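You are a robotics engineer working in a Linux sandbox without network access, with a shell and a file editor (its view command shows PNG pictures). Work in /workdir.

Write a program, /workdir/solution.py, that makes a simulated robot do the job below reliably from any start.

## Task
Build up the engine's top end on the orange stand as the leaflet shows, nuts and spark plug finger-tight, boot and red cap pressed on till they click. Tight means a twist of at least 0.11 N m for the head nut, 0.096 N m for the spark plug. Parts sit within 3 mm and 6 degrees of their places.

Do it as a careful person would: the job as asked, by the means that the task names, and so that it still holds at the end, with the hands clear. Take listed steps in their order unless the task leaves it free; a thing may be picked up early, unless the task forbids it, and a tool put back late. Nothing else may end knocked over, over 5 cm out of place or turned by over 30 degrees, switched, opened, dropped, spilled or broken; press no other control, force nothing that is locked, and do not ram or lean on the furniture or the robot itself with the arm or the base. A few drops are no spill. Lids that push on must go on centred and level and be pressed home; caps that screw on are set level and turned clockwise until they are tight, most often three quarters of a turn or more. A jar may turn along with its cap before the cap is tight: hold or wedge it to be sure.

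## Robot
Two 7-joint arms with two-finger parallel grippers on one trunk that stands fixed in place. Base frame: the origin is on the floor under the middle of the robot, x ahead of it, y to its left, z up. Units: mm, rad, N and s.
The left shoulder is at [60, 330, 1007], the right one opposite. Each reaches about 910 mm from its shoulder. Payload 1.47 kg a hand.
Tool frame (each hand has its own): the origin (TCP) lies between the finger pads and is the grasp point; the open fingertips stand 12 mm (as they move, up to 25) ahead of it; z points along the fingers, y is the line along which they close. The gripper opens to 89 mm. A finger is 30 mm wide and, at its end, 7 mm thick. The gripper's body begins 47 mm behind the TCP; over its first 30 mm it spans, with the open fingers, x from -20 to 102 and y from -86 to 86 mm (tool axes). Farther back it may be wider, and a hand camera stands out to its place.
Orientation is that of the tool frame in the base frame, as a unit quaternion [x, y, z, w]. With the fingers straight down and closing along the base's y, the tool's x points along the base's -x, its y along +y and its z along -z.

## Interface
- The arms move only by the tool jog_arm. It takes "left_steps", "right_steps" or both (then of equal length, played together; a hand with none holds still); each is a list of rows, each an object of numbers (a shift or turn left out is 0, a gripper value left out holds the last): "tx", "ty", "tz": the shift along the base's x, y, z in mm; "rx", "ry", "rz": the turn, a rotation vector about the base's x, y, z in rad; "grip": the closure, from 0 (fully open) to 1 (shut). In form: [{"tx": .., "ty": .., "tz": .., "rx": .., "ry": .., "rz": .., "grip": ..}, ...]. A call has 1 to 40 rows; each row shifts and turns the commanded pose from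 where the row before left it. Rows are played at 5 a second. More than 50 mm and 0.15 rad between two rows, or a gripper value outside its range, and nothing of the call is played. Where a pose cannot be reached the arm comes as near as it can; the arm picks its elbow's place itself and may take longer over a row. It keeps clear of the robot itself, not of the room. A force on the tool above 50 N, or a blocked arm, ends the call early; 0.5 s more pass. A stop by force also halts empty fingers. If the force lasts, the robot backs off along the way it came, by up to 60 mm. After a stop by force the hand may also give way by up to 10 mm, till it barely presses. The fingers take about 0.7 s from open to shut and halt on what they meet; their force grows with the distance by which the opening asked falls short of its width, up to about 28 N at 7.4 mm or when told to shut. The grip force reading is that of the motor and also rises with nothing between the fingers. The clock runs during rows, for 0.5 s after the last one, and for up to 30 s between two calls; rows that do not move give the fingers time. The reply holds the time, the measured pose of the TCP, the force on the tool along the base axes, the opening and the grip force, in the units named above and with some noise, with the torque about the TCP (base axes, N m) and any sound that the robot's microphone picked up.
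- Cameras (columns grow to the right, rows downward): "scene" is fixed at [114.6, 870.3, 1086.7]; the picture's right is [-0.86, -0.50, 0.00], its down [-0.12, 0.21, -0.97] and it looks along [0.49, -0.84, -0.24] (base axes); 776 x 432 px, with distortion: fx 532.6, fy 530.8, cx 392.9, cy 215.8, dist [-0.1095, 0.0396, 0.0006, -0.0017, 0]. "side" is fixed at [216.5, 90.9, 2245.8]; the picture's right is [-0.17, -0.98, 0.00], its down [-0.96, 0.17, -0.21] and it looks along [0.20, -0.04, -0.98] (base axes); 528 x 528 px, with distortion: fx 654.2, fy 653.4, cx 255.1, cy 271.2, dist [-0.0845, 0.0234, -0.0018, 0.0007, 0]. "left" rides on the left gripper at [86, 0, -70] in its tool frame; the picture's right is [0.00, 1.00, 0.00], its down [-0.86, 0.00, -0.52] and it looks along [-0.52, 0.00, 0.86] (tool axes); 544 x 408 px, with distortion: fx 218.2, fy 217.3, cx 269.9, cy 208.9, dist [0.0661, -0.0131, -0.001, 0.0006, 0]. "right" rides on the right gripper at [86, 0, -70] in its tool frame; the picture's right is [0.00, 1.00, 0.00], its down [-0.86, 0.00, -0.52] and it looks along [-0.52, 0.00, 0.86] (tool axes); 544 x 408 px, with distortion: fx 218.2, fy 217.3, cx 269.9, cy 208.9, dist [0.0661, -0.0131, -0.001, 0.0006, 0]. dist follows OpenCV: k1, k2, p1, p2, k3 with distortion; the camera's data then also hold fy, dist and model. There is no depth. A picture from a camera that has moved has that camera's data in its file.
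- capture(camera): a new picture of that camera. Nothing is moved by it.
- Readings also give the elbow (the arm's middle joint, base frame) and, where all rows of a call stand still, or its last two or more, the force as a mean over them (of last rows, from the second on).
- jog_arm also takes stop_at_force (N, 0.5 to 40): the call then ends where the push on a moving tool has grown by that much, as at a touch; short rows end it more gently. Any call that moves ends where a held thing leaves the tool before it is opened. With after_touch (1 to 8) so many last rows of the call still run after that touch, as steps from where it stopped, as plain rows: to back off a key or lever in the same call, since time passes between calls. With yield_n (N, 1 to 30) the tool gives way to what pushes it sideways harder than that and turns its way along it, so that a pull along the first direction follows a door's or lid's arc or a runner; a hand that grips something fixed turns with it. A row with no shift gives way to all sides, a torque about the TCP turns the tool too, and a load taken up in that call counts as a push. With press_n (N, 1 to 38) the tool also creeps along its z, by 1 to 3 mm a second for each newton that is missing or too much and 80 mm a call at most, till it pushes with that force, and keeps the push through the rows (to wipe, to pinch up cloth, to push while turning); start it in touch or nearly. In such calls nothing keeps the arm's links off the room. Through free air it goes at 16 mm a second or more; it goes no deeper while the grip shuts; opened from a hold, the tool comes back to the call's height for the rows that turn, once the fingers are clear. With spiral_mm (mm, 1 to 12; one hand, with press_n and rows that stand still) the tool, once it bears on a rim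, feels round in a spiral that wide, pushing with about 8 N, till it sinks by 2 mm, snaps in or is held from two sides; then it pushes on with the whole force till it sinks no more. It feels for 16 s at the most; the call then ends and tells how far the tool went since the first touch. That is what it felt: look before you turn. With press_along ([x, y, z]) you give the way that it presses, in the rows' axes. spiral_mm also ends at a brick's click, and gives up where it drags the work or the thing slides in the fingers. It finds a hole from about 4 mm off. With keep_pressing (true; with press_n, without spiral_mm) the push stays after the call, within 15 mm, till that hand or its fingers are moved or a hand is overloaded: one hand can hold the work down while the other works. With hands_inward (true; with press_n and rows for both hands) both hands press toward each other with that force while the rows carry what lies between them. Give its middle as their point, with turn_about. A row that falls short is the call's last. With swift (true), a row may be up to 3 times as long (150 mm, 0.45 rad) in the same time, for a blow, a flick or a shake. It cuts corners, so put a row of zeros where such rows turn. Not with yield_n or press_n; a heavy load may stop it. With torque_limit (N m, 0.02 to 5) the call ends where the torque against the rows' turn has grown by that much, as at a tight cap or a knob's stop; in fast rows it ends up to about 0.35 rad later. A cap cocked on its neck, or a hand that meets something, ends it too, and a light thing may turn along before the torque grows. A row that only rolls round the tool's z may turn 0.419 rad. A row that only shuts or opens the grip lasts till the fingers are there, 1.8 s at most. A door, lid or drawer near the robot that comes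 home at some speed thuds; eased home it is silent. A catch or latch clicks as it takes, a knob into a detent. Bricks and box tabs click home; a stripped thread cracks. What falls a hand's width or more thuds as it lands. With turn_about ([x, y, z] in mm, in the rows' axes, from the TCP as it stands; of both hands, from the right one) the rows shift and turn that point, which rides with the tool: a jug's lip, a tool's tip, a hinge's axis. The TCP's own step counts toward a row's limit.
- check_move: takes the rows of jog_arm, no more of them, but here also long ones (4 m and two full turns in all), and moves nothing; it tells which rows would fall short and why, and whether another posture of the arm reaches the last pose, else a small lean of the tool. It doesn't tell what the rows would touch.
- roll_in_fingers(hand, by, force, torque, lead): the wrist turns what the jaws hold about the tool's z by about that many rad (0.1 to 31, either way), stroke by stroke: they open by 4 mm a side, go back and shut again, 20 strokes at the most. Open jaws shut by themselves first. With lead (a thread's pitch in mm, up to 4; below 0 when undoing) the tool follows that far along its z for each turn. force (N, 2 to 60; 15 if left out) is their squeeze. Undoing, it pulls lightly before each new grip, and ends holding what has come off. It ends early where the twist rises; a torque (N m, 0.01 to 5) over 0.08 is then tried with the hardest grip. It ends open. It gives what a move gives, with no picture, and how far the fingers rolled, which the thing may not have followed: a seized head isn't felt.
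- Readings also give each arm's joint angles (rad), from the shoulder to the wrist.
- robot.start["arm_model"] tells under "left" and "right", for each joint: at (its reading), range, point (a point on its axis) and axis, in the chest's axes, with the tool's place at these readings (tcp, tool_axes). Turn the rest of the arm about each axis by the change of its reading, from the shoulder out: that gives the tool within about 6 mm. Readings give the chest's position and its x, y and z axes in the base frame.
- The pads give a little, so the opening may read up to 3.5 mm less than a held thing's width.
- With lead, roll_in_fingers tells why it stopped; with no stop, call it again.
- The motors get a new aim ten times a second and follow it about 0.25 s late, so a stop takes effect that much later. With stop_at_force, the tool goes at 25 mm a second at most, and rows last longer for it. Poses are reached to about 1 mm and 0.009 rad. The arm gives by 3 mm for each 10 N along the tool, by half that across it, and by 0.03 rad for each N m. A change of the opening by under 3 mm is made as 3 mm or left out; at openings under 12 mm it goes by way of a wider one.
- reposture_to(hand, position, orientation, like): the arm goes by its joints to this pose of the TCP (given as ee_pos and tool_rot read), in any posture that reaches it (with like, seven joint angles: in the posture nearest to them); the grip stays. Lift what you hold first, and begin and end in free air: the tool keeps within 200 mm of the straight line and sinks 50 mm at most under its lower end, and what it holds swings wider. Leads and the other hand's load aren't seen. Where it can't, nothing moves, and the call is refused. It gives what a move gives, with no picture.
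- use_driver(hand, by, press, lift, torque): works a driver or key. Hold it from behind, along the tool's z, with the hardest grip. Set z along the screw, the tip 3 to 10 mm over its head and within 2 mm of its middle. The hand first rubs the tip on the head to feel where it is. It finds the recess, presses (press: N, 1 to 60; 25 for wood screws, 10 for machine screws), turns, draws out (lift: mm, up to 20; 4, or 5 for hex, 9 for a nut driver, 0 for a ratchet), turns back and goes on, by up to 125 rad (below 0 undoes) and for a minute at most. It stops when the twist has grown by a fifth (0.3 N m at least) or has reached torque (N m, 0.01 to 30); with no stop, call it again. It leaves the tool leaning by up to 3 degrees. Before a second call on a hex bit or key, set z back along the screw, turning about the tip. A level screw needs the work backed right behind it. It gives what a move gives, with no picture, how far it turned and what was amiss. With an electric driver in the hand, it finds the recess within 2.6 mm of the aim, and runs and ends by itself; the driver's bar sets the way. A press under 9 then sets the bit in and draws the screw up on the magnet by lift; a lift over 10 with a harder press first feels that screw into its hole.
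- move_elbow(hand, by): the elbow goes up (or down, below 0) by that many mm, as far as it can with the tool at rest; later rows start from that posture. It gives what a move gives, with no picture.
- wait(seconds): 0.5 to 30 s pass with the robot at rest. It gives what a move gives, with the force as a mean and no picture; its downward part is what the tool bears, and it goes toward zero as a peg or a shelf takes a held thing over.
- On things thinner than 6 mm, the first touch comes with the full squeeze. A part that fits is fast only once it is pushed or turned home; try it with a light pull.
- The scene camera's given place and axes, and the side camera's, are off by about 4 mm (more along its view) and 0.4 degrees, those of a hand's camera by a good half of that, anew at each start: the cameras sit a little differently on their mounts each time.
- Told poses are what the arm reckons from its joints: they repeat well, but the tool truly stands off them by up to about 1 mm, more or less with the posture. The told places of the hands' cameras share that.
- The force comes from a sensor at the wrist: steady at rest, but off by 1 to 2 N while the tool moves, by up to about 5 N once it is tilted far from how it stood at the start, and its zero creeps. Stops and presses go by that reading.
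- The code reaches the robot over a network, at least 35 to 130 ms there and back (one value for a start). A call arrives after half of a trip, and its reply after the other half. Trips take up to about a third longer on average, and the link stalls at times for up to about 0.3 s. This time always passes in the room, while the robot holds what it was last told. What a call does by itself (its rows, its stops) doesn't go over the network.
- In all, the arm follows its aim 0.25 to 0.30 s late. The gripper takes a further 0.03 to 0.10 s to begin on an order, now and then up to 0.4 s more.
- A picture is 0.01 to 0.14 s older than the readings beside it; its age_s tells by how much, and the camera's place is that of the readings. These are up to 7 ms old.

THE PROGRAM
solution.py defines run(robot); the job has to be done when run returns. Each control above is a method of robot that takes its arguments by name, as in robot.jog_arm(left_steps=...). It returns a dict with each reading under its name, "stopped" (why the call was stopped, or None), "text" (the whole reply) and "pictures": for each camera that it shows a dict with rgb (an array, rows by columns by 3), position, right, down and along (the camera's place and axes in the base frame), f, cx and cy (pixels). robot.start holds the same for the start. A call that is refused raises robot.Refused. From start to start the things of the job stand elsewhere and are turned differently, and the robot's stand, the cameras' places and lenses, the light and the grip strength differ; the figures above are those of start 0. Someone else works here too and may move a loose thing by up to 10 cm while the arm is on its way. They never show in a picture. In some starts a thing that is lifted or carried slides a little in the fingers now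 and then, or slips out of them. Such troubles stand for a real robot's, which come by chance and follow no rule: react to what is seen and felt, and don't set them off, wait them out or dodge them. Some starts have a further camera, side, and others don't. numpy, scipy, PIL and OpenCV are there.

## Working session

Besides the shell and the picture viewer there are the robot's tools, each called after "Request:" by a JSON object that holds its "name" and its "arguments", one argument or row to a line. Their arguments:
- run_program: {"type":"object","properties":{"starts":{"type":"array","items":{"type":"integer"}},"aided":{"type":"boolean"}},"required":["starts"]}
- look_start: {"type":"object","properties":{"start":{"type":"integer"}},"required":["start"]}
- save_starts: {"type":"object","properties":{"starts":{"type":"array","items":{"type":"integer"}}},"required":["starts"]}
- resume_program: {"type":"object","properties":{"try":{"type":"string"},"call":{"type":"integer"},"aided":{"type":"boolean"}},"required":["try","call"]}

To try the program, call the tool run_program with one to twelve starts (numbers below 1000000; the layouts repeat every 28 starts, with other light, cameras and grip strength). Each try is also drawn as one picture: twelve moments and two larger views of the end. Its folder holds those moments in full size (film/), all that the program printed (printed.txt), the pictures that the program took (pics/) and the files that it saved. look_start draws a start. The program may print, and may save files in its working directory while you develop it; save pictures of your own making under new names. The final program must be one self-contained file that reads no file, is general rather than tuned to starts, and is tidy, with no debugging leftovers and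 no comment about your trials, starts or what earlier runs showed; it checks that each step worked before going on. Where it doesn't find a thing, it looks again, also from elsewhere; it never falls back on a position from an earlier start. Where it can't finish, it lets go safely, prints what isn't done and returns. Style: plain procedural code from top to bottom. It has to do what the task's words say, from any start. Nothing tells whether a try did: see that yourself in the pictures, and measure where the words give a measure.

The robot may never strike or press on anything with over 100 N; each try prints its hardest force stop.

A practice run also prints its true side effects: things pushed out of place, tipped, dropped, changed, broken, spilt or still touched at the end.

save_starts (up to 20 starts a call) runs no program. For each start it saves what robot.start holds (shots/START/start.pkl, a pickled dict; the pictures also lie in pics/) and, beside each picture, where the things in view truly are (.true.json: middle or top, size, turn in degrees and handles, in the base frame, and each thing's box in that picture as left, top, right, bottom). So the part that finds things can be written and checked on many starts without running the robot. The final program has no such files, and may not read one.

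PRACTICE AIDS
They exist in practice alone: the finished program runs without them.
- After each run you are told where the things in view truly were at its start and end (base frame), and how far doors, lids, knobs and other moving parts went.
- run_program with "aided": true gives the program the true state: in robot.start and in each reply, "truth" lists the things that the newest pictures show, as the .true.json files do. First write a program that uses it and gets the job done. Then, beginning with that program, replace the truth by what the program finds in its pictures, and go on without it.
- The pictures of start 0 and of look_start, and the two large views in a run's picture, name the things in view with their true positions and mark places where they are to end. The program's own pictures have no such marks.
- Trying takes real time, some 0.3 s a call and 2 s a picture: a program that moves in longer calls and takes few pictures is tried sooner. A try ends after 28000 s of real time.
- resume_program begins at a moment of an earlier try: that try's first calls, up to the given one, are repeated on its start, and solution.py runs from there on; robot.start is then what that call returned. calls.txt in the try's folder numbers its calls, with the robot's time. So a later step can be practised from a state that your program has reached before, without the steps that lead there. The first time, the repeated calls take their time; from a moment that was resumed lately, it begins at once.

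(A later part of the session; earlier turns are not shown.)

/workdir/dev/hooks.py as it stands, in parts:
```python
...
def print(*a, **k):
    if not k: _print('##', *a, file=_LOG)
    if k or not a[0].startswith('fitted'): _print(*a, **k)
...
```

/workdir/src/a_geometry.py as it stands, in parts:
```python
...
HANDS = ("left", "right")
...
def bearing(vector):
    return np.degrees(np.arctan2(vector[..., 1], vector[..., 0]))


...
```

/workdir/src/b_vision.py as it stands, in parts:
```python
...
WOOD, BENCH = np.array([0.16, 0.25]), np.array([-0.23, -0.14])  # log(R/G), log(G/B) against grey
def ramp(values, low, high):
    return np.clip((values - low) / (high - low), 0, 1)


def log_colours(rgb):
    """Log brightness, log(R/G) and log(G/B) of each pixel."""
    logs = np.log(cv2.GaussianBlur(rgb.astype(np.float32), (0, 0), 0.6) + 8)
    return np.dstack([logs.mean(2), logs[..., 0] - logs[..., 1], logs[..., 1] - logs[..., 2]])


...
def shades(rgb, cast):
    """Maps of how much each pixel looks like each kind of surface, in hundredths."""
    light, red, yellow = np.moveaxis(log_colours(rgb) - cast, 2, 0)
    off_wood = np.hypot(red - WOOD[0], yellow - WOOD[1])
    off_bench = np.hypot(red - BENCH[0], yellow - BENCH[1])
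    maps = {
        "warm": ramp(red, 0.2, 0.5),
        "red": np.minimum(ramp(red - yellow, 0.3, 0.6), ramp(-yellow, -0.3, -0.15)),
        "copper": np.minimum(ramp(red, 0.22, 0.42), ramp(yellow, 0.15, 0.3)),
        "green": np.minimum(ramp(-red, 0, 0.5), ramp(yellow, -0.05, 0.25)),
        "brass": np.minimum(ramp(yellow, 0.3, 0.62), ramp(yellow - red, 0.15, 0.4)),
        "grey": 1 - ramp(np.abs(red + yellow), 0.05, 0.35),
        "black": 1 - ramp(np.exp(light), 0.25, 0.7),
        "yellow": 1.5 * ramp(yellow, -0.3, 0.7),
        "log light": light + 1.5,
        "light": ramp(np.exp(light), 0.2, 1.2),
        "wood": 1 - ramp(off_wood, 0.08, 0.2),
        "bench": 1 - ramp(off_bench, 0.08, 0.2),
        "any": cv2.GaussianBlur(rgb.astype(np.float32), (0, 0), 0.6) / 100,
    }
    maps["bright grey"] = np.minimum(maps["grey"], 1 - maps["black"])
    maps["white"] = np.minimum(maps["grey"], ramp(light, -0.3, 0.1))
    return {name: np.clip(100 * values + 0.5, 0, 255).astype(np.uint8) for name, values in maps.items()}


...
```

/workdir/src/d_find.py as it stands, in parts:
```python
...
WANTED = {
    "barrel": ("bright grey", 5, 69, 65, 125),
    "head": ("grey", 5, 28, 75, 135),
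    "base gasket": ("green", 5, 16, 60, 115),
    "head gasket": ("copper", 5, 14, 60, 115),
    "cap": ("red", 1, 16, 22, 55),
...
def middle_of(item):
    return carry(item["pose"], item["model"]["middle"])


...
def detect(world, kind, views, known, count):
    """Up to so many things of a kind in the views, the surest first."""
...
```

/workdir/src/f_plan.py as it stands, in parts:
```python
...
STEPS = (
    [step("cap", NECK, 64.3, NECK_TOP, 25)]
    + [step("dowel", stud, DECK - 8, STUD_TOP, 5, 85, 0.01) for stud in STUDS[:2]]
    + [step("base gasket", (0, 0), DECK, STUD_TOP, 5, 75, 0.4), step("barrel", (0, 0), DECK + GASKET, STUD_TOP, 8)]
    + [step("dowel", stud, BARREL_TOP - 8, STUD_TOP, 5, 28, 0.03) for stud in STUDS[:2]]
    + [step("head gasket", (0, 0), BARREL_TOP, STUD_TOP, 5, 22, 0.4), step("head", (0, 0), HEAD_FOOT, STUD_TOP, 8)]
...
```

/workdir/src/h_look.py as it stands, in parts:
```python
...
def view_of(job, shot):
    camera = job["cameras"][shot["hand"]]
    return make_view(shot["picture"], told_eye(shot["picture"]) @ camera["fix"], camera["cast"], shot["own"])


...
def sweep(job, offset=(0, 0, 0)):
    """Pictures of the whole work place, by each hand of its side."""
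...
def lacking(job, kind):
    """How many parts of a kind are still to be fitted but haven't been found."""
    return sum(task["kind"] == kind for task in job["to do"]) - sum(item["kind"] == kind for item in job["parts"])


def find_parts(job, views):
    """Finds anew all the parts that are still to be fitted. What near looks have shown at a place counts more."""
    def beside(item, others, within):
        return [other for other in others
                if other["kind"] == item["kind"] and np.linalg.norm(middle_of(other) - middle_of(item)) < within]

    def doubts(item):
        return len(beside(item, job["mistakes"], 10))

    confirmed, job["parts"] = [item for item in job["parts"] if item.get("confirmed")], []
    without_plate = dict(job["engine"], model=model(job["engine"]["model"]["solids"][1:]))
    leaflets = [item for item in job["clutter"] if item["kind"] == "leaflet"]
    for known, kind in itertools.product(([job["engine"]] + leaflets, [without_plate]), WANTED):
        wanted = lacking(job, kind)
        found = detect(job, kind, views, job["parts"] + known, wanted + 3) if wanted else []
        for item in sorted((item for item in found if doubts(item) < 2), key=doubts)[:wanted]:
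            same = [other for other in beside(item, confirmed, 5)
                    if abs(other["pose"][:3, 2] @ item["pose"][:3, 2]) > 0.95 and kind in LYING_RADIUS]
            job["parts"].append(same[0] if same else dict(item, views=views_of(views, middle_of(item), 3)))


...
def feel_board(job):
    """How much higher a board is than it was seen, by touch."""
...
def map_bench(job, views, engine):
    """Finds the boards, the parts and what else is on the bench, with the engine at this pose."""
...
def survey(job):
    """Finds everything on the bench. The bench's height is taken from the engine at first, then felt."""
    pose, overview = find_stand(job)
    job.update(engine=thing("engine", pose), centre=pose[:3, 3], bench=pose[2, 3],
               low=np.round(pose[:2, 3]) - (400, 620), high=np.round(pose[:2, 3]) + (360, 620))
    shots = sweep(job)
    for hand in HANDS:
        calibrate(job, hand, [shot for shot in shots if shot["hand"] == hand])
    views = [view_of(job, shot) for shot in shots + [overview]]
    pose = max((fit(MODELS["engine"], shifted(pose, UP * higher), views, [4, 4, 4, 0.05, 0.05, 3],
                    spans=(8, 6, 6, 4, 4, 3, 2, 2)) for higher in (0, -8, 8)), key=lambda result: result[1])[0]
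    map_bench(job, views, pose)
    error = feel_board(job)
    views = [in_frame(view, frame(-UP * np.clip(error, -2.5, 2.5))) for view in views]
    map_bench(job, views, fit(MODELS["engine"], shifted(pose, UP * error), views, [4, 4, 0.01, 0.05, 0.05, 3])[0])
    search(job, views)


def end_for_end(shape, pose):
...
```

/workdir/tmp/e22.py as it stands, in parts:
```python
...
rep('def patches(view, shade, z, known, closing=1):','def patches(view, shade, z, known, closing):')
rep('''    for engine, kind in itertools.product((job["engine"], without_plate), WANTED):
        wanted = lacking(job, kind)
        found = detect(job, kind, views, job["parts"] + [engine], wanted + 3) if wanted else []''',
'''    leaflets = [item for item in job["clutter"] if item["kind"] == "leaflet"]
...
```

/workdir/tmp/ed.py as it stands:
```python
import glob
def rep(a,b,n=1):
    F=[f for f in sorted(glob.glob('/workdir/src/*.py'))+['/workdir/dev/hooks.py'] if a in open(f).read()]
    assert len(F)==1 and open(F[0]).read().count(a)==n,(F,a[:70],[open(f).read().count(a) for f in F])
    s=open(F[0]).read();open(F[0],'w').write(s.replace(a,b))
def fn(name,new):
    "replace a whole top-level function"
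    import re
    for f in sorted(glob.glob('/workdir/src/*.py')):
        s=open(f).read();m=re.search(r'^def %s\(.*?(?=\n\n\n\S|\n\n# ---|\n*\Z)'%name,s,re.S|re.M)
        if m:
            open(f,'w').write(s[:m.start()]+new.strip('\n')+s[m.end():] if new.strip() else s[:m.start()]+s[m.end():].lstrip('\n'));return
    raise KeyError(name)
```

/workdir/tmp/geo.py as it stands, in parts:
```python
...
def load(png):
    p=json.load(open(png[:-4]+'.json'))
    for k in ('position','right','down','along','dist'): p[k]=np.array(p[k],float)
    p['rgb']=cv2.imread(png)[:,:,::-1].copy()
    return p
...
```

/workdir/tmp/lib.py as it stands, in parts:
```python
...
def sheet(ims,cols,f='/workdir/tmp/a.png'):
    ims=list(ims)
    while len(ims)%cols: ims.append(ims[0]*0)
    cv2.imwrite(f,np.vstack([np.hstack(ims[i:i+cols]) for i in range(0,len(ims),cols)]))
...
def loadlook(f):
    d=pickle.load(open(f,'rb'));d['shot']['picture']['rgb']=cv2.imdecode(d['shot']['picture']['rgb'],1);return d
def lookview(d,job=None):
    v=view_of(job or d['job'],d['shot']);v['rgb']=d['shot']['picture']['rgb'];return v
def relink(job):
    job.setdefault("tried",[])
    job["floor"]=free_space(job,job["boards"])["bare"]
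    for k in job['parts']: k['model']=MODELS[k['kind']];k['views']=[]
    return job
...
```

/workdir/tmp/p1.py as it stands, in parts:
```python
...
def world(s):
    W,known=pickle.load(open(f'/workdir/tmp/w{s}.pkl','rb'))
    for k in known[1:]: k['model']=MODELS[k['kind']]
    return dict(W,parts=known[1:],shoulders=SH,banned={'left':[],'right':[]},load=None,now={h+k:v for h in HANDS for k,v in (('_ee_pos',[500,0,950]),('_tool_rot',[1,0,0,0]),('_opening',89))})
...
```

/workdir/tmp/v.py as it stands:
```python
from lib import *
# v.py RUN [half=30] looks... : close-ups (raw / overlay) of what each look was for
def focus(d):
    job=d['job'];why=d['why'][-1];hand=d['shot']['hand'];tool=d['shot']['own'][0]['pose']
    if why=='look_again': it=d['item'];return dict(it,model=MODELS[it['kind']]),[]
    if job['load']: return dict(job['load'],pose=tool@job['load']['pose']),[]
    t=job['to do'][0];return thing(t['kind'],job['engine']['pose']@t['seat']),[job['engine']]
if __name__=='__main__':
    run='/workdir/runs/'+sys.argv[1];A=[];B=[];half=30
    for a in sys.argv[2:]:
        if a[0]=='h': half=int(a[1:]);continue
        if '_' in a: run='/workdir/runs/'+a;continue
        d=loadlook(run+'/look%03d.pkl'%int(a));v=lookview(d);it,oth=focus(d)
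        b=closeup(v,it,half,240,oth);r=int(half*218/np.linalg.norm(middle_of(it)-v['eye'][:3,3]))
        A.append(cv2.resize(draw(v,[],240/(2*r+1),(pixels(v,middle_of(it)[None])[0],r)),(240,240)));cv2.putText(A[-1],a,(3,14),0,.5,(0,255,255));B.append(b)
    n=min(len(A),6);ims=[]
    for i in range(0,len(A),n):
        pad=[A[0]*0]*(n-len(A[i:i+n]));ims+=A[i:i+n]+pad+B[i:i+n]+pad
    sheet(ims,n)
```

View /workdir/tmp/a.png

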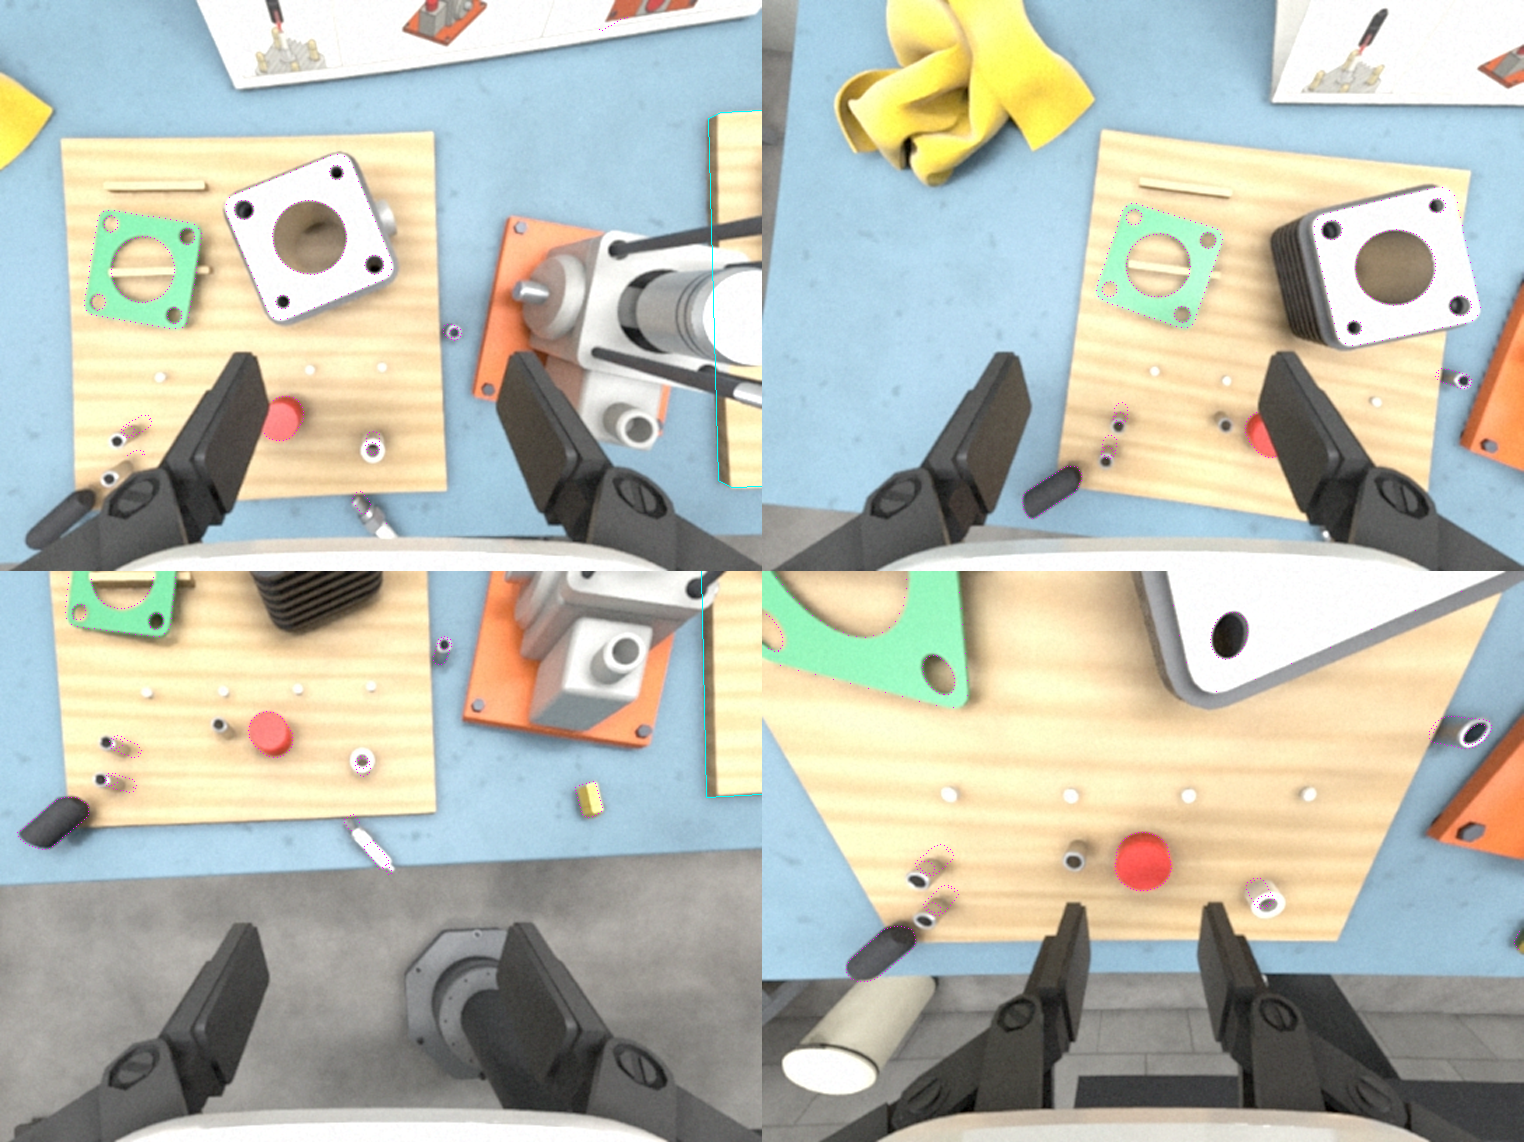

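```bash
cd /workdir/tmp; ls -d ../runs/0*_start*/world.pkl | wc -l; cat > w6.py <<'EOF'
from lib import *
def survey_of(run):
    D=[loadlook(f) for f in sorted(glob.glob(run+'/look0[01]*.pkl'))]
    W=relink(pickle.load(open(run+'/world.pkl','rb')))
    ov=[d for d in D if d['why'][-1]=='find_stand'][-1];sw=[d for d in D if d['why'][-1]=='sweep'][:10]
    return W,[dict(lookview(d,W),hand=d['shot']['hand']) for d in sw+[ov]]
def runs():
    seen={}
    for f in sorted(glob.glob('/workdir/runs/0[2-9]*_start*/world.pkl')):
        if len(glob.glob(f[:-9]+'look0[01]*.pkl'))>=11: seen[int(f.split('start')[1].split('/')[0])]=f[:-10]
    return [seen[k] for k in sorted(seen)]
if __name__=='__main__':
  for run in runs():
    W,V=survey_of(run);out=[]
    for h in HANDS:
        cast=W['cameras'][h]['cast'];C=[]
        for v in [v for v in V if v['hand']==h][1:3]:
            c=(log_colours(v['rgb'])-cast)[:300].reshape(-1,3);m=(c[:,2]>.08)&(c[:,2]<.5)&(c[:,1]>-.1)&(c[:,1]<.3);C.append(c[m])
        C=np.vstack(C);out.append('%s r%s y%s'%(cast.round(2),np.percentile(C[:,1],[10,50,90]),np.percentile(C[:,2],[10,50,90])))
    print(run.split('/')[-1][4:],len(W['boards']),*out)
EOF
OMP_NUM_THREADS=1 python w6.py | sed -E 's/ +/ /g; s/0\././g'
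```

```text
94
start9 2 [5.07 .05 .08] r[.07 .15 .18] y[.13 .24 .28] [5.06 .03 .07] r[.14 .15 .17] y[.22 .27 .32]
start12 2 [5.02 .03 .04] r[.07 .15 .18] y[.13 .24 .29] [5.07 .1 .08] r[.14 .16 .18] y[.21 .27 .32]
start13 2 [4.97 .02 .08] r[.08 .15 .18] y[.14 .25 .29] [ 4.89 -.01 .05] r[.14 .16 .17] y[.22 .27 .31]
start22 2 [5.08 .07 .08] r[.09 .15 .17] y[.14 .23 .27] [5.17 .04 .08] r[.13 .15 .17] y[.21 .26 .31]
start24 2 [5.15 .04 .04] r[.12 .15 .17] y[.2 .24 .28] [5.15 .01 .03] r[.13 .15 .17] y[.21 .24 .27]
start25 2 [5.14 .01 .04] r[.11 .15 .17] y[.19 .23 .27] [5.13 .02 .06] r[.13 .15 .17] y[.21 .24 .28]
start26 2 [4.95 .02 .05] r[.1 .15 .18] y[.16 .26 .3 ] [4.98 .04 .06] r[.13 .15 .17] y[.23 .27 .3 ]
start27 2 [ 5.05 -.04 .01] r[.12 .16 .18] y[.18 .25 .29] [ 4.93 -.02 . ] r[.11 .16 .17] y[.16 .26 .3 ]
start29 2 [ 5.12 -.04 .02] r[.1 .16 .18] y[.15 .24 .28] [5.07 .04 .09] r[.14 .15 .17] y[.22 .26 .3 ]
start31 2 [ 4.98 -. .02] r[.11 .16 .18] y[.15 .24 .28] [ 4.95 -.02 -.01] r[.14 .16 .18] y[.22 .26 .3 ]
start33 2 [ 5.08 -.01 .04] r[.14 .16 .18] y[.22 .26 .29] [5.01 .01 .05] r[.14 .15 .17] y[.22 .25 .29]
start34 2 [5.11 .01 .04] r[.09 .15 .18] y[.15 .24 .28] [5.19 .01 .03] r[.14 .16 .17] y[.22 .25 .29]
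start38 2 [5.04 .07 .15] r[.1 .15 .17] y[.17 .25 .29] [4.84 .03 .14] r[.14 .15 .17] y[.23 .27 .31]
start39 2 [ 4.8 -.02 .03] r[.09 .16 .19] y[.14 .25 .28] [4.76 .02 .05] r[.14 .16 .18] y[.23 .27 .3 ]
start41 2 [5.03 . .05] r[.08 .15 .18] y[.14 .24 .28] [ 5.09 -. .08] r[.13 .15 .17] y[.21 .24 .28]
start45 2 [ 5.09 -.03 -.01] r[.1 .16 .18] y[.15 .25 .28] [5.02 .03 .03] r[.14 .15 .17] y[.23 .26 .3 ]
start47 2 [5.08 .01 .04] r[.1 .16 .18] y[.17 .24 .28] [5.13 . .04] r[.14 .16 .17] y[.21 .25 .29]
start50 2 [ 5.08 -.05 -.03] r[.1 .16 .18] y[.14 .23 .26] [ 5.13 .01 -. ] r[.14 .16 .18] y[.21 .25 .3 ]
start51 2 [ 5.2 -.01 -. ] r[.1 .16 .19] y[.14 .25 .29] [4.94 .02 .02] r[.11 .16 .19] y[.13 .27 .32]
start53 2 [ 5.08 -.11 -.04] r[.12 .16 .18] y[.2 .25 .28] [5. .01 .03] r[.14 .16 .17] y[.22 .25 .29]
start54 2 [ 5.14 -.04 -. ] r[.1 .16 .18] y[.16 .23 .28] [ 5.06 -.03 . ] r[.14 .16 .17] y[.21 .25 .29]
start55 2 [5.08 .01 .02] r[.11 .15 .17] y[.18 .24 .27] [ 5.08 -. .02] r[.14 .15 .17] y[.21 .24 .28]
start57 2 [5.14 .04 .07] r[.1 .15 .17] y[.14 .23 .27] [5.14 .02 .05] r[.14 .15 .17] y[.21 .24 .28]
start59 2 [ 4.98 -.03 . ] r[.11 .17 .19] y[.15 .25 .28] [ 5.15 -.04 -. ] r[.14 .16 .18] y[.21 .24 .28]
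start61 2 [ 5.22 -. .04] r[.13 .16 .18] y[.21 .25 .29] [ 5.09 -.02 .01] r[.14 .16 .17] y[.22 .26 .3 ]
start66 2 [5.23 .02 .04] r[.11 .15 .17] y[.17 .24 .28] [5.16 .01 .05] r[.13 .15 .17] y[.21 .25 .29]
start67 2 [ 5.21 -.02 .01] r[.11 .15 .17] y[.16 .23 .27] [5.15 .06 .05] r[.14 .15 .17] y[.21 .24 .28]
start82 2 [ 5.03 -.01 .01] r[.11 .16 .19] y[.15 .26 .29] [4.93 .01 .01] r[.14 .16 .19] y[.23 .27 .31]
start112 2 [ 5.03 -. .03] r[.09 .15 .18] y[.14 .24 .28] [5.28 .03 .04] r[.09 .15 .17] y[.21 .24 .28]
start113 2 [ 5.07 -.01 .03] r[.1 .16 .18] y[.13 .24 .29] [ 4.99 -.05 -.01] r[.15 .16 .18] y[.22 .27 .32]
start114 2 [ 5.11 -.06 .03] r[.08 .16 .18] y[.15 .25 .28] [ 4.94 -.03 .02] r[.14 .16 .17] y[.23 .26 .3 ]
start115 2 [ 5.14 -. .03] r[.11 .16 .18] y[.15 .24 .28] [ 5.07 -.01 .02] r[.14 .16 .17] y[.21 .25 .29]
start116 2 [4.83 .02 .09] r[.1 .16 .18] y[.17 .26 .3 ] [ 4.93 -.02 .06] r[.14 .15 .17] y[.24 .27 .31]
start117 2 [ 4.97 -.02 -.01] r[.14 .17 .19] y[.23 .27 .3 ] [ 4.96 -.05 -.04] r[.08 .15 .17] y[.11 .26 .3 ]
start118 2 [ 5.09 . -.01] r[.08 .16 .18] y[.14 .25 .29] [4.94 .01 . ] r[.14 .16 .17] y[.23 .27 .31]
start119 2 [5.06 . .05] r[.1 .15 .18] y[.14 .24 .28] [5.01 .03 .06] r[.14 .16 .17] y[.22 .25 .29]
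start120 2 [4.96 .07 .08] r[.09 .15 .18] y[.16 .26 .3 ] [4.96 .08 .09] r[.13 .15 .17] y[.24 .27 .31]
start121 2 [5.04 .03 .08] r[.09 .16 .18] y[.15 .25 .28] [5.1 .02 .07] r[.14 .15 .17] y[.22 .25 .29]
start122 2 [5.19 . .03] r[.12 .15 .18] y[.17 .24 .28] [ 5.18 -. . ] r[.13 .15 .17] y[.21 .24 .27]
start123 2 [ 5.07 -.01 -.01] r[.09 .16 .18] y[.13 .25 .29] [ 4.91 -.05 -.05] r[.15 .16 .18] y[.24 .27 .31]
start124 2 [ 4.94 -. .07] r[.07 .16 .18] y[.14 .25 .29] [5.1 .01 .01] r[.14 .15 .17] y[.21 .25 .28]
start125 2 [5. .03 .07] r[.07 .15 .18] y[.12 .25 .29] [5.09 .06 .09] r[.13 .15 .17] y[.22 .25 .3 ]
start126 1 [5.48 .01 .03] r[-.01 .08 .15] y[.16 .23 .27] [5.24 .02 .03] r[.13 .15 .17] y[.21 .24 .28]
start127 2 [ 4.99 -.01 .04] r[.1 .16 .18] y[.17 .24 .28] [ 5.01 -.03 .02] r[.14 .16 .18] y[.21 .25 .3 ]
start128 2 [ 5.08 -.05 .01] r[.07 .15 .17] y[.14 .23 .27] [5.23 .03 .05] r[.12 .15 .16] y[.21 .24 .28]
start129 2 [ 5. -.01 .02] r[.09 .16 .18] y[.14 .25 .29] [ 4.98 -.04 . ] r[.11 .16 .18] y[.13 .26 .31]
start130 2 [5.07 . .05] r[.1 .16 .18] y[.15 .25 .28] [5.03 .01 .04] r[.14 .15 .17] y[.22 .26 .29]
start131 2 [5.05 . .04] r[.1 .15 .17] y[.17 .24 .28] [5.18 .01 .03] r[.14 .15 .17] y[.21 .24 .28]
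start132 2 [5.09 .06 .11] r[.07 .15 .18] y[.13 .25 .29] [ 4.96 -.04 .04] r[.14 .16 .17] y[.22 .25 .29]
start133 2 [5.13 .01 .06] r[.08 .15 .17] y[.13 .24 .28] [ 5.11 -.01 .03] r[.13 .15 .17] y[.21 .24 .28]
start134 2 [5.1 . .09] r[.09 .15 .18] y[.14 .25 .28] [4.92 . .08] r[.14 .15 .17] y[.23 .27 .31]
start135 2 [ 4.93 -.03 .05] r[.1 .16 .19] y[.14 .24 .29] [4.98 . .08] r[.13 .16 .18] y[.21 .26 .31]
```

```bash
cd /workdir/tmp; cat > e24.py <<'EOF'
from ed import *
rep('''    light, red, yellow = np.moveaxis(log_colours(rgb) - cast, 2, 0)
''','''    light, red, yellow = np.moveaxis(log_colours(rgb) - cast, 2, 0)
    blurred = cv2.GaussianBlur(rgb.astype(np.float32), (0, 0), 0.6)
    burnt = blurred[..., 0] > 245  # overexposed wood is redder than it reads
    red[burnt] = np.maximum(red, np.minimum(yellow / WOOD[1], 1) * WOOD[0])[burnt]
''')
rep('''        "any": cv2.GaussianBlur(rgb.astype(np.float32), (0, 0), 0.6) / 100,''','''        "any": blurred / 100,''')
rep('''    off_wood = np.hypot(red - WOOD[0], yellow - WOOD[1])
    off_bench = np.hypot(red - BENCH[0], yellow - BENCH[1])
''','')
rep('''        "wood": 1 - ramp(off_wood, 0.08, 0.2),
        "bench": 1 - ramp(off_bench, 0.08, 0.2),
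''','''        "wood": 1 - ramp(np.hypot(red - WOOD[0], yellow - WOOD[1]), 0.08, 0.2),
''')
rep('''    map_bench(job, views, pose)
    error = feel_board(job)
''','''    map_bench(job, views, pose)
    for offset in job["offsets"]:
        if len(job["boards"]) < 2:
            views += [view_of(job, shot) for shot in sweep(job, offset)]
            map_bench(job, views, pose)
    error = feel_board(job)
''')
EOF
grep -n '"bench"' ../src/*.py | grep -v 'job\["bench"\]\|world\["bench"\]'; python e24.py; cat > w7.py <<'EOF'
from w6 import *
run='/workdir/runs/033_start126';W,V=survey_of(run)
job=dict(W,parts=[],clutter=[],mistakes=[]);job['to do']=list(STEPS)
for _ in range(2): map_bench(job,V,W['engine']['pose'])
print([(b['pose'][:3,3],bearing(b['pose'][:3,0]),b['score'],len(b['model']['solids'])) for b in job['boards']])
for it in job['parts']: print(it['kind'],middle_of(it),round(it['score'],2))
ims=[]
for v in (V[1],V[4]):
    ims+=[v['rgb'][:,:,::-1]]+[np.dstack([v['shades'][k]*2]*3) for k in ('wood','grey')]
sheet(ims,3)
EOF
OMP_NUM_THREADS=1 python w7.py
```

```text
../src/b_vision.py:40:        "bench": 1 - ramp(off_bench, 0.08, 0.2),
../src/i_steps.py:477:           "bench": chest[2] - 267, "low": np.array([0.0, -700.0]), "high": np.array([1000.0, 700.0]),
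[(array([639.23, 393.2 , 739.95]), np.float64(0.04921505133664067), np.float64(0.5299266862824131), 8), (array([ 639.9 , -131.95,  739.95]), np.float64(-0.08147565232269342), np.float64(0.3718282768984441), 15)]
barrel [694.33 336.96 779.06] 0.87
head [712.31 -61.11 759.56] 0.68
base gasket [681.94 482.08 754.51] 0.85
head gasket [ 631.28 -200.6   756.8 ] 0.56
cap [556.9  376.   755.48] 0.92
boot [492.74 540.53 759.45] 0.89
nut [491.85 114.73 746.37] 0.87
nut [ 729.5  -290.93  749.49] 0.75
nut [ 645.74 -124.92  754.99] 0.85
nut [ 774.97 -187.63  753.82] 0.76
plug [458.51 300.46 755.66] 0.33
washer [868.63  95.77 747.58] 0.95
washer [ 604.93 -151.97  757.3 ] 0.81
washer [604.64 -91.8  757.18] 0.78
washer [604.87 -31.7  756.89] 0.72
dowel [549.98 496.91 757.58] 0.55
dowel [562.06 413.02 757.05] 0.52
dowel [521.8  502.71 757.46] 0.5
dowel [621.32 232.95 748.  ] 0.44
```

View /workdir/tmp/a.png

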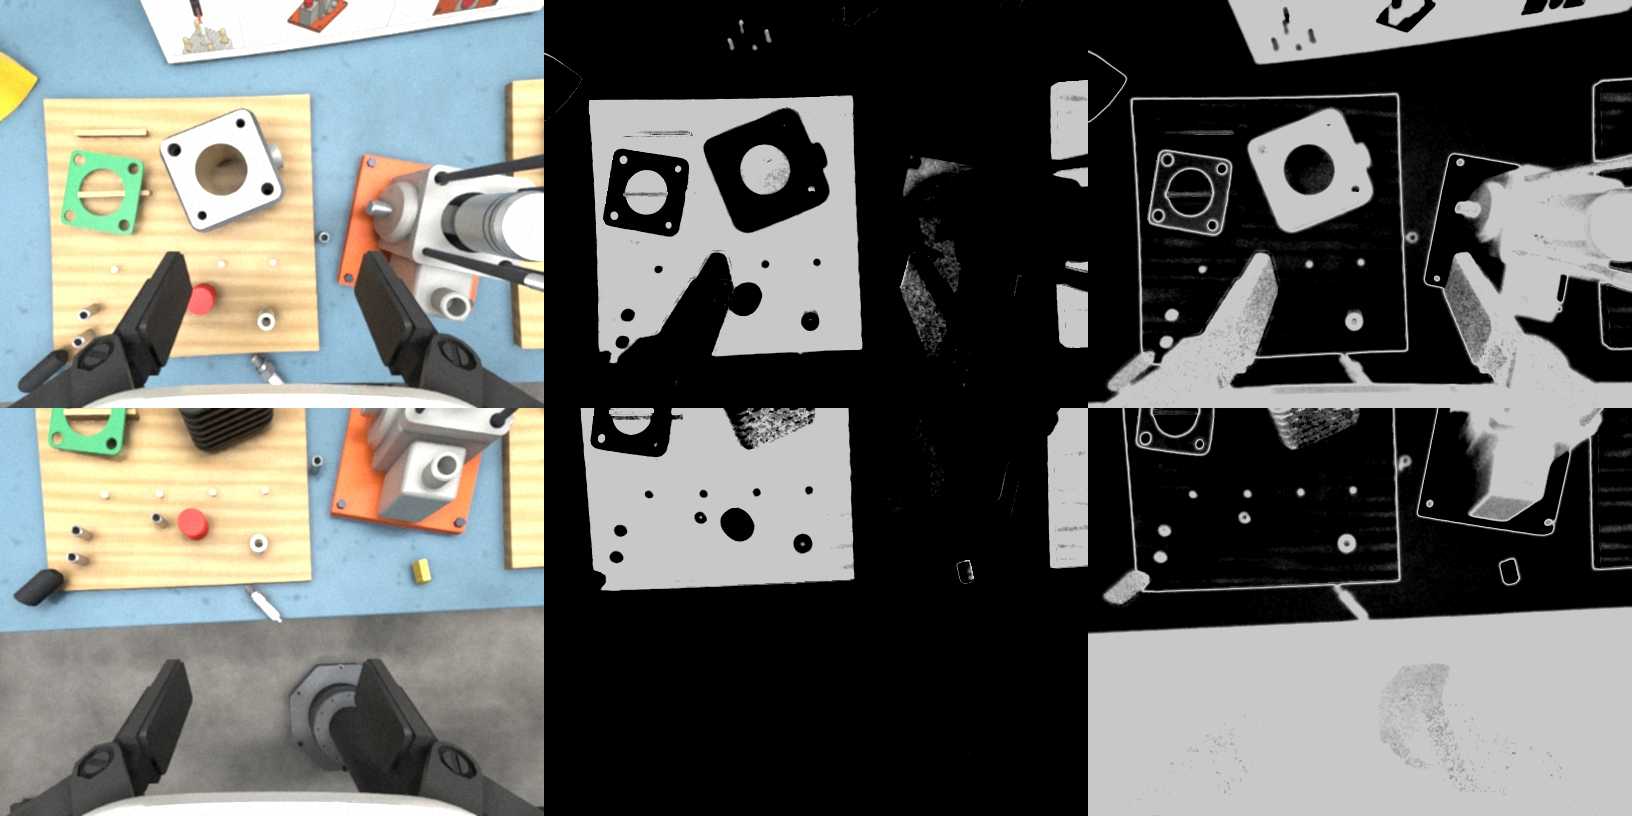

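```bash
cd /workdir/tmp; python - <<'EOF'
from ed import *
rep('''    for known, kind in itertools.product(([job["engine"]] + leaflets, [without_plate]), WANTED):
        wanted = lacking(job, kind)
        found = detect(job, kind, views, job["parts"] + known, wanted + 3) if wanted else []''','''    for engine, kind in itertools.product((job["engine"], without_plate), WANTED):
        wanted = lacking(job, kind)
        found = detect(job, kind, views, job["parts"] + leaflets + [engine], wanted + 3) if wanted else []''')
EOF
./lg 033_start127 "STEP 9 " "STEP 13 "; echo; sed -n '/STEP 18/,$p' ../runs/033_start127/log.txt | sed -E 's/ +/ /g' | cut -c1-260; tail -8 ../runs/033_start127/calls.txt | cut -c1-300
```

```text
 STEP 9 washer t 339.0 real 740
#50 again washer 0.95 [504.9 -132.7 758.1] az5.7 tilt0.0 d [0.3 -1.4 0.9]
#51 again washer 0.88 [504.9 -132.7 758.] az1.5 tilt0.0 d [0. 0.1 -0.]
#52 load 0.68/0.72/0.26 d [-0.4 0. -0.3] a0.2 [605.1 56.6 915.2]
 lower to 915.4 drop 13.1
 .367 l j2 [603.5 65.6 928.3] ln0 tw-60 F [-0.4, -0.6, 0.0] Mz -0.01 op 16.8 
 lowered True
#53 seen washer ['0.78/0.68', '0.59/0.90'] [-0.7 -0.4 0.6] az0.1 tilt0.8
## fitted: washer
 STEP 10 washer t 369.7 real 786
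#54 again washer 0.88 [505. -191.3 756.5] az-0.7 tilt1.7 d [0.3 -0.1 0.2]
#55 again washer 0.90 [504.7 -191.8 758.] az0.0 tilt0.0 d [-0.3 -0.5 1.5]
#56 load 0.75/0.77/0.29 d [-0.2 0. -0.2] a0.1 [540.7 52.7 915.9]
 lower to 914.7 drop 13.8
 .391 l j2 [539.4 59.6 928.6] ln0 tw-57 F [-0.3, -0.5, 0.4] Mz -0.01 op 16.8 
 lowered True
#57 seen washer ['0.14/0.66', '0.93/0.95'] [-0.7 0.1 8.6] az0.0 tilt0.8
## fitted: washer
 STEP 11 washer t 393.0 real 825
#58 again washer 0.94 [504.1 -311.8 756.7] az0.4 tilt3.4 d [-0.5 -0.3 0.7]
#59 again washer 0.95 [505. -312. 758.] az-2.2 tilt0.0 d [0.9 -0.2 1.3]
#60 load 0.81/0.80/0.80 d [0.3 0. 0.4] a0.4 [608.4 -7. 916.1]
 lower to 915.4 drop 13.2
 .419 r j2 [609.8 -17.4 928.8] ln1 tw64 F [-0.2, 0.2, -0.1] Mz -0.03 op 16.8 
 lowered True
#61 seen washer ['0.82/0.63', '0.28/0.91'] [0.2 -0.7 -0.6] az0.1 tilt0.2
## fitted: washer
 STEP 12 washer t 421.4 real 867
#62 again washer 0.93 [504.9 -252.1 758.] az-0.7 tilt0.0 d [0.2 -0.6 1.3]
#63 again washer 0.92 [505.1 -252.1 758.1] az-4.0 tilt0.0 d [0.2 0. 0.]
#64 load 0.73/0.78/0.73 d [-0.2 0.1 -0.1] a0.1 [545.4 -11.9 916.4]
 lower to 915.8 drop 12.8
 .445 r j2 [545.8 -20.8 928.5] ln0 tw61 F [-0.6, 0.2, 0.0] Mz -0.02 op 16.8 
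 lowered True
#65 seen washer ['0.90/0.61', '0.36/0.91'] [0.5 -0. -1.2] az0.1 tilt0.8
## fitted: washer
 STEP 13 nut t 447.4 real 908

 STEP 18 boot t 1121.3 real 3025
 plan boot left c0.1 [425.7 314.2 777.2] op34 w20
 .1125 l j13 [425.6 314.5 836.8] ln0 tw91 F [-0.5, -0.2, 0.2] Mz -0.01 op 33.9 J [0.7 0.9 1. ] 
 look 94 ['look_again']
 again boot 0.97 [427. 309.8 758.8] az88.6 tilt90.0 d [ 1.5 -0.3 1.4] 
 plan boot left c0.1 [427.1 313.8 777.2] op34 w20
 .1126 l j1 [428. 313. 836.8] ln0 tw91 F [-0.2, -0.3, 0.5] Mz -0.01 op 33.9 J [0.7 0.9 1. ] 
 .1128 l j9 [427.4 313.2 800.5] ln0 tw91 F [-0.3, -0.4, 0.6] Mz -0.01 op 33.9 J [0.8 0.7 1. ] 
 look 95 ['look_again']
 again boot 0.96 [427.3 309.7 758.8] az88.6 tilt90.0 d [ 0.3 -0.1 0. ] 
 plan boot left c0.0 [427.4 313.7 777.3] op34 w20
 .1130 l j6 [427.3 313.3 777.3] ln0 tw91 F [0.0, 0.4, 0.2] Mz -0.01 op 33.9 J [0.8 0.7 1. ] 
 .1131 l j1 [427.3 313.1 777.2] ln0 tw91 F [0.4, -0.5, 0.3] Mz -0.01 op 13.7 J [0.8 0.7 1. ] 
 .1133 l j4 [427.8 313.2 823.4] ln0 tw91 F [0.6, -0.2, -0.2] Mz -0.01 op 13.7 J [0.7 0.8 1. ] 
 SHORT left hand would fall short: row 7 (row 7: the arm would meet the robot's body; short by 36.0 mm and 0.122 rad; another posture of the arm reaches the last pose) [558.1 30.2 950.2] az-26.1 tilt90.0
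 SHORT left hand would fall short: row 7 (row 7: the arm would meet the robot's body; short by 41.0 mm and 0.122 rad; another posture of the arm reaches the last pose) [558.1 30.2 950.2] az-26.1 tilt90.0
 SHORT left hand would fall short: row 3, 4, 5, 7 (row 3: the arm would meet the robot's body; short by 34.0 mm and 0.367 rad; another posture of the arm reaches the last pose) [558.1 30.2 950.2] az-26.1 tilt90.0
 UNTANGLE
 .1134 l j1 [427.1 313.1 846.8] ln0 tw91 F [0.1, -0.2, 0.5] Mz -0.01 op 13.7 J [0.7 0.9 1.1] 
 .1137 l j9 [ 490. 396.2 1027.6] ln0 tw80 F [-0.3, 0.1, 0.3] Mz -0.01 op 13.7 J [0.4 1.3 1.1] 
## stopped: it found no way there; nothing moved
## not done: boot
 LAY_DOWN
 .1139 l j10 [427.7 313. 802.1] ln0 tw91 F [-0.4, -0.1, 0.2] Mz -0.01 op 13.7 J [0.7 0.7 1.1] 
 .1140 l j1 [427.3 313.6 797.3] ln0 tw91 F [0.1, 0.0, 0.1] Mz -0.01 op 13.7 J [0.7 0.7 1.1] 
 .1142 l j6 [427.4 313.4 777.4] ln0 tw91 F [0.2, -0.3, 0.4] Mz -0.01 op 13.7 J [0.8 0.6 1. ] stopped in row 6 (left hand): FORCE
 .1144 l j6 [427.4 313.1 817. ] ln0 tw91 F [0.2, -0.1, 0.6] Mz -0.02 op 26.9 J [0.7 0.8 1.1] 
 .1148 l j16 [ 390.4 400.4 1026.3] ln0 tw-12 F [-0.3, -0.1, 0.5] Mz -0.01 op 26.9 J [ 0.3 1.3 -0.5] 
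 .1150 r j5 [ 390.3 -399.5 1027.1] ln0 tw12 F [-0.6, 0.2, -0.1] Mz -0.04 op 21.4 J [ 0.1 1.3 -0.3] 
640 1139.4 s jog_arm
641 1140.2 s jog_arm
642 1142.3 s jog_arm
643 1144.4 s jog_arm
644 1144.5 s check_move
645 1148.3 s jog_arm
646 1148.4 s check_move
647 1150.0 s jog_arm
```

```bash
cd /workdir/tmp; ./lg 033_start133 "STEP 7 " "STEP 10 "
```

```text
 STEP 7 head gasket t 610.9 real 1527
#68 again head gasket 0.53 [479.9 -384.3 750.8] az14.2 tilt10.6 d [0.3 1.4 0.7]
#69 again head gasket 0.61 [480. -384.1 750.8] az13.8 tilt9.6 d [0.1 0.2 -0.]
 .635 r j16 [642.4 21.8 944.2] ln8 tw-41 F [-0.2, 0.2, 0.0] Mz 0.03 op 79.2 @15: the held thing left the tool
## the head gasket slipped out of the fingers over its place
 engine 0.41 0.48 [633.3 25.9 739.7] az-100.3 tilt0.0 raw [633.2 26. 740.] az-100.3 tilt0.0
#70 seen head gasket ['0.39/0.85', '0.28/0.89'] [-0.5 -0.2 -1.] az0.3 tilt0.4
 engine 0.53 0.48 [633.6 26.6 739.7] az-99.9 tilt0.0 raw [633.5 26.5 740.4] az-99.9 tilt0.0
#71 seen head gasket ['0.38/0.85', '0.26/0.89'] [0.2 -0.4 -1.2] az-0.0 tilt0.2
## fitted: head gasket
 STEP 8 head t 637.5 real 1561
#72 again head 0.67 [574.9 -161.4 761.4] az-92.6 tilt0.1 d [0.3 0.9 0.6]
#73 again head 0.54 [575.2 -161.5 761.4] az-92.6 tilt0.1 d [0.3 -0.1 0.]
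#74 load 0.49/0.49/0.48 d [-0.1 0.1 0.1] a1.1 [633.9 26.9 927.]
 engine 0.41 0.07 [633.6 26.7 739.7] az-99.8 tilt0.0 raw [633.6 26.7 739.7] az-99.8 tilt0.0
 lower to 910.0 drop 0.0
 .658 r j10 [627.2 27.9 930.] ln1 tw-42 F [-0.8, 0.2, -4.2] Mz 0.03 op 78.8 @6: FORCE
 .660 r j6 [627.1 28. 909.4] ln1 tw-42 F [-1.2, 0.8, -3.0] Mz 0.0 op 78.8 @6: FORCE
 lowered True
#75 seen head ['0.70/0.95', '0.66/0.95'] [0. -0.2 -0.8] az0.0 tilt0.6
## fitted: head
 STEP 9 washer t 663.0 real 1609
#76 again washer 0.37 [507.3 -136.4 757.7] az5.5 tilt0.0 d [-0.9 0.2 -0.4]
#77 again washer 0.37 [506.8 -136.9 757.7] az3.4 tilt0.0 d [-0.5 -0.6 -0.]
#78 again washer 0.37 [507. -136.8 757.7] az2.7 tilt0.0 d [0.1 0.1 0.]
#79 again washer 0.41 [506. -137. 757.7] az2.6 tilt0.0 d [-0.9 -0.1 0.]
#80 again washer 0.40 [507.6 -136.8 757.7] az2.8 tilt0.0 d [1.6 0.1 0.]
#81 again washer 0.36 [506.6 -137. 757.7] az5.1 tilt0.0 d [-1. -0.2 -0.]
 .692 l j6 [498.3 -138.2 787.6] ln0 tw52 F [0.6, -0.1, 1.1] Mz -0.01 op 30.8 @6: FORCE
 .693 l j3 [498.5 -138.5 787.7] ln0 tw52 F [0.4, 0.3, 1.0] Mz -0.02 op 30.8 @3: FORCE
## the fingers met something beside the washer; trying again
#82 again washer 0.98 [504.1 -197.4 757.7] az0.3 tilt0.0 d [-0.6 -1.5 -0.3]
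#83 again washer 0.97 [503.4 -197.6 757.7] az-4.5 tilt0.0 d [-0.7 -0.3 0.]
#84 load 0.79/0.79/0.79 d [-0. -0.1 0.] a0.0 [671.1 52.6 915.5]
 lower to 915.3 drop 12.8
 .719 l j2 [672.5 61.1 928.1] ln0 tw-77 F [0.5, -0.3, 0.3] Mz -0.02 op 16.8 
 lowered True
#85 seen washer ['0.79/0.65', '0.45/0.90'] [-0.6 -0.2 -0.3] az0.0 tilt0.7
## fitted: washer
 STEP 10 washer t 721.1 real 1672
```

```bash
cd /workdir/tmp; python v.py 033_start127 h25 53 56 57 61 65 033_start133 h60 70 71; grep -B1 -A12 "look 56" ../runs/033_start127/log.txt | sed -E 's/ J \[[^]]*\]//; s/ +/ /g' | cut -c1-170; grep -h "seen washer" ../runs/0{22,24,27,33}_start*/log.txt | sed -E 's/.*\] \[ *([-0-9.]+) +([-0-9.]+) +([-0-9.]+) *\].*/\3/' | awk '{print int($1+10.5)-10}' | sort -n | uniq -c
```

```text
 .388 l j12 [540.2 61.1 936.8] ln0 tw-57 F [0.1, -0.2, -0.7] Mz -0.02 op 16.8 
 look 56 ['line_up']
 load 0.75/0.77/0.29 d [-0.2 0. -0.2] a0.1 [540.7 52.7 915.9] 
 engine 0.58 0.36 [574.3 21.9 740.1] az-86.1 tilt0.0 raw [574.4 21.8 740. ] az-86.1 tilt0.0
 .389 l j1 [539.3 59.6 935.1] ln0 tw-57 F [-0.9, -0.5, -0.1] Mz -0.02 op 16.8 
 .390 l j1 [539.6 59.7 935.3] ln0 tw-57 F [0.0, -0.5, 0.2] Mz -0.02 op 16.8 
 lower to 914.7 drop 13.8
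 .391 l j2 [539.4 59.6 928.6] ln0 tw-57 F [-0.3, -0.5, 0.4] Mz -0.01 op 16.8 
 lowered True
 .393 l j6 [539.2 60.2 967.8] ln0 tw-57 F [-0.5, -0.2, -0.5] Mz -0.01 op 23.8 
 look 57 ['check_seat']
 engine 0.68 0.37 [574.2 22.2 740.1] az-86.0 tilt0.0 raw [574.3 22.1 740.4] az-86.0 tilt0.0
 seen washer ['0.14/0.66', '0.93/0.95'] [-0.7 0.1 8.6] az0.0 tilt0.8 
## fitted: washer
      1 -2
     27 -1
     40 0
     33 1
      6 2
      2 9
```

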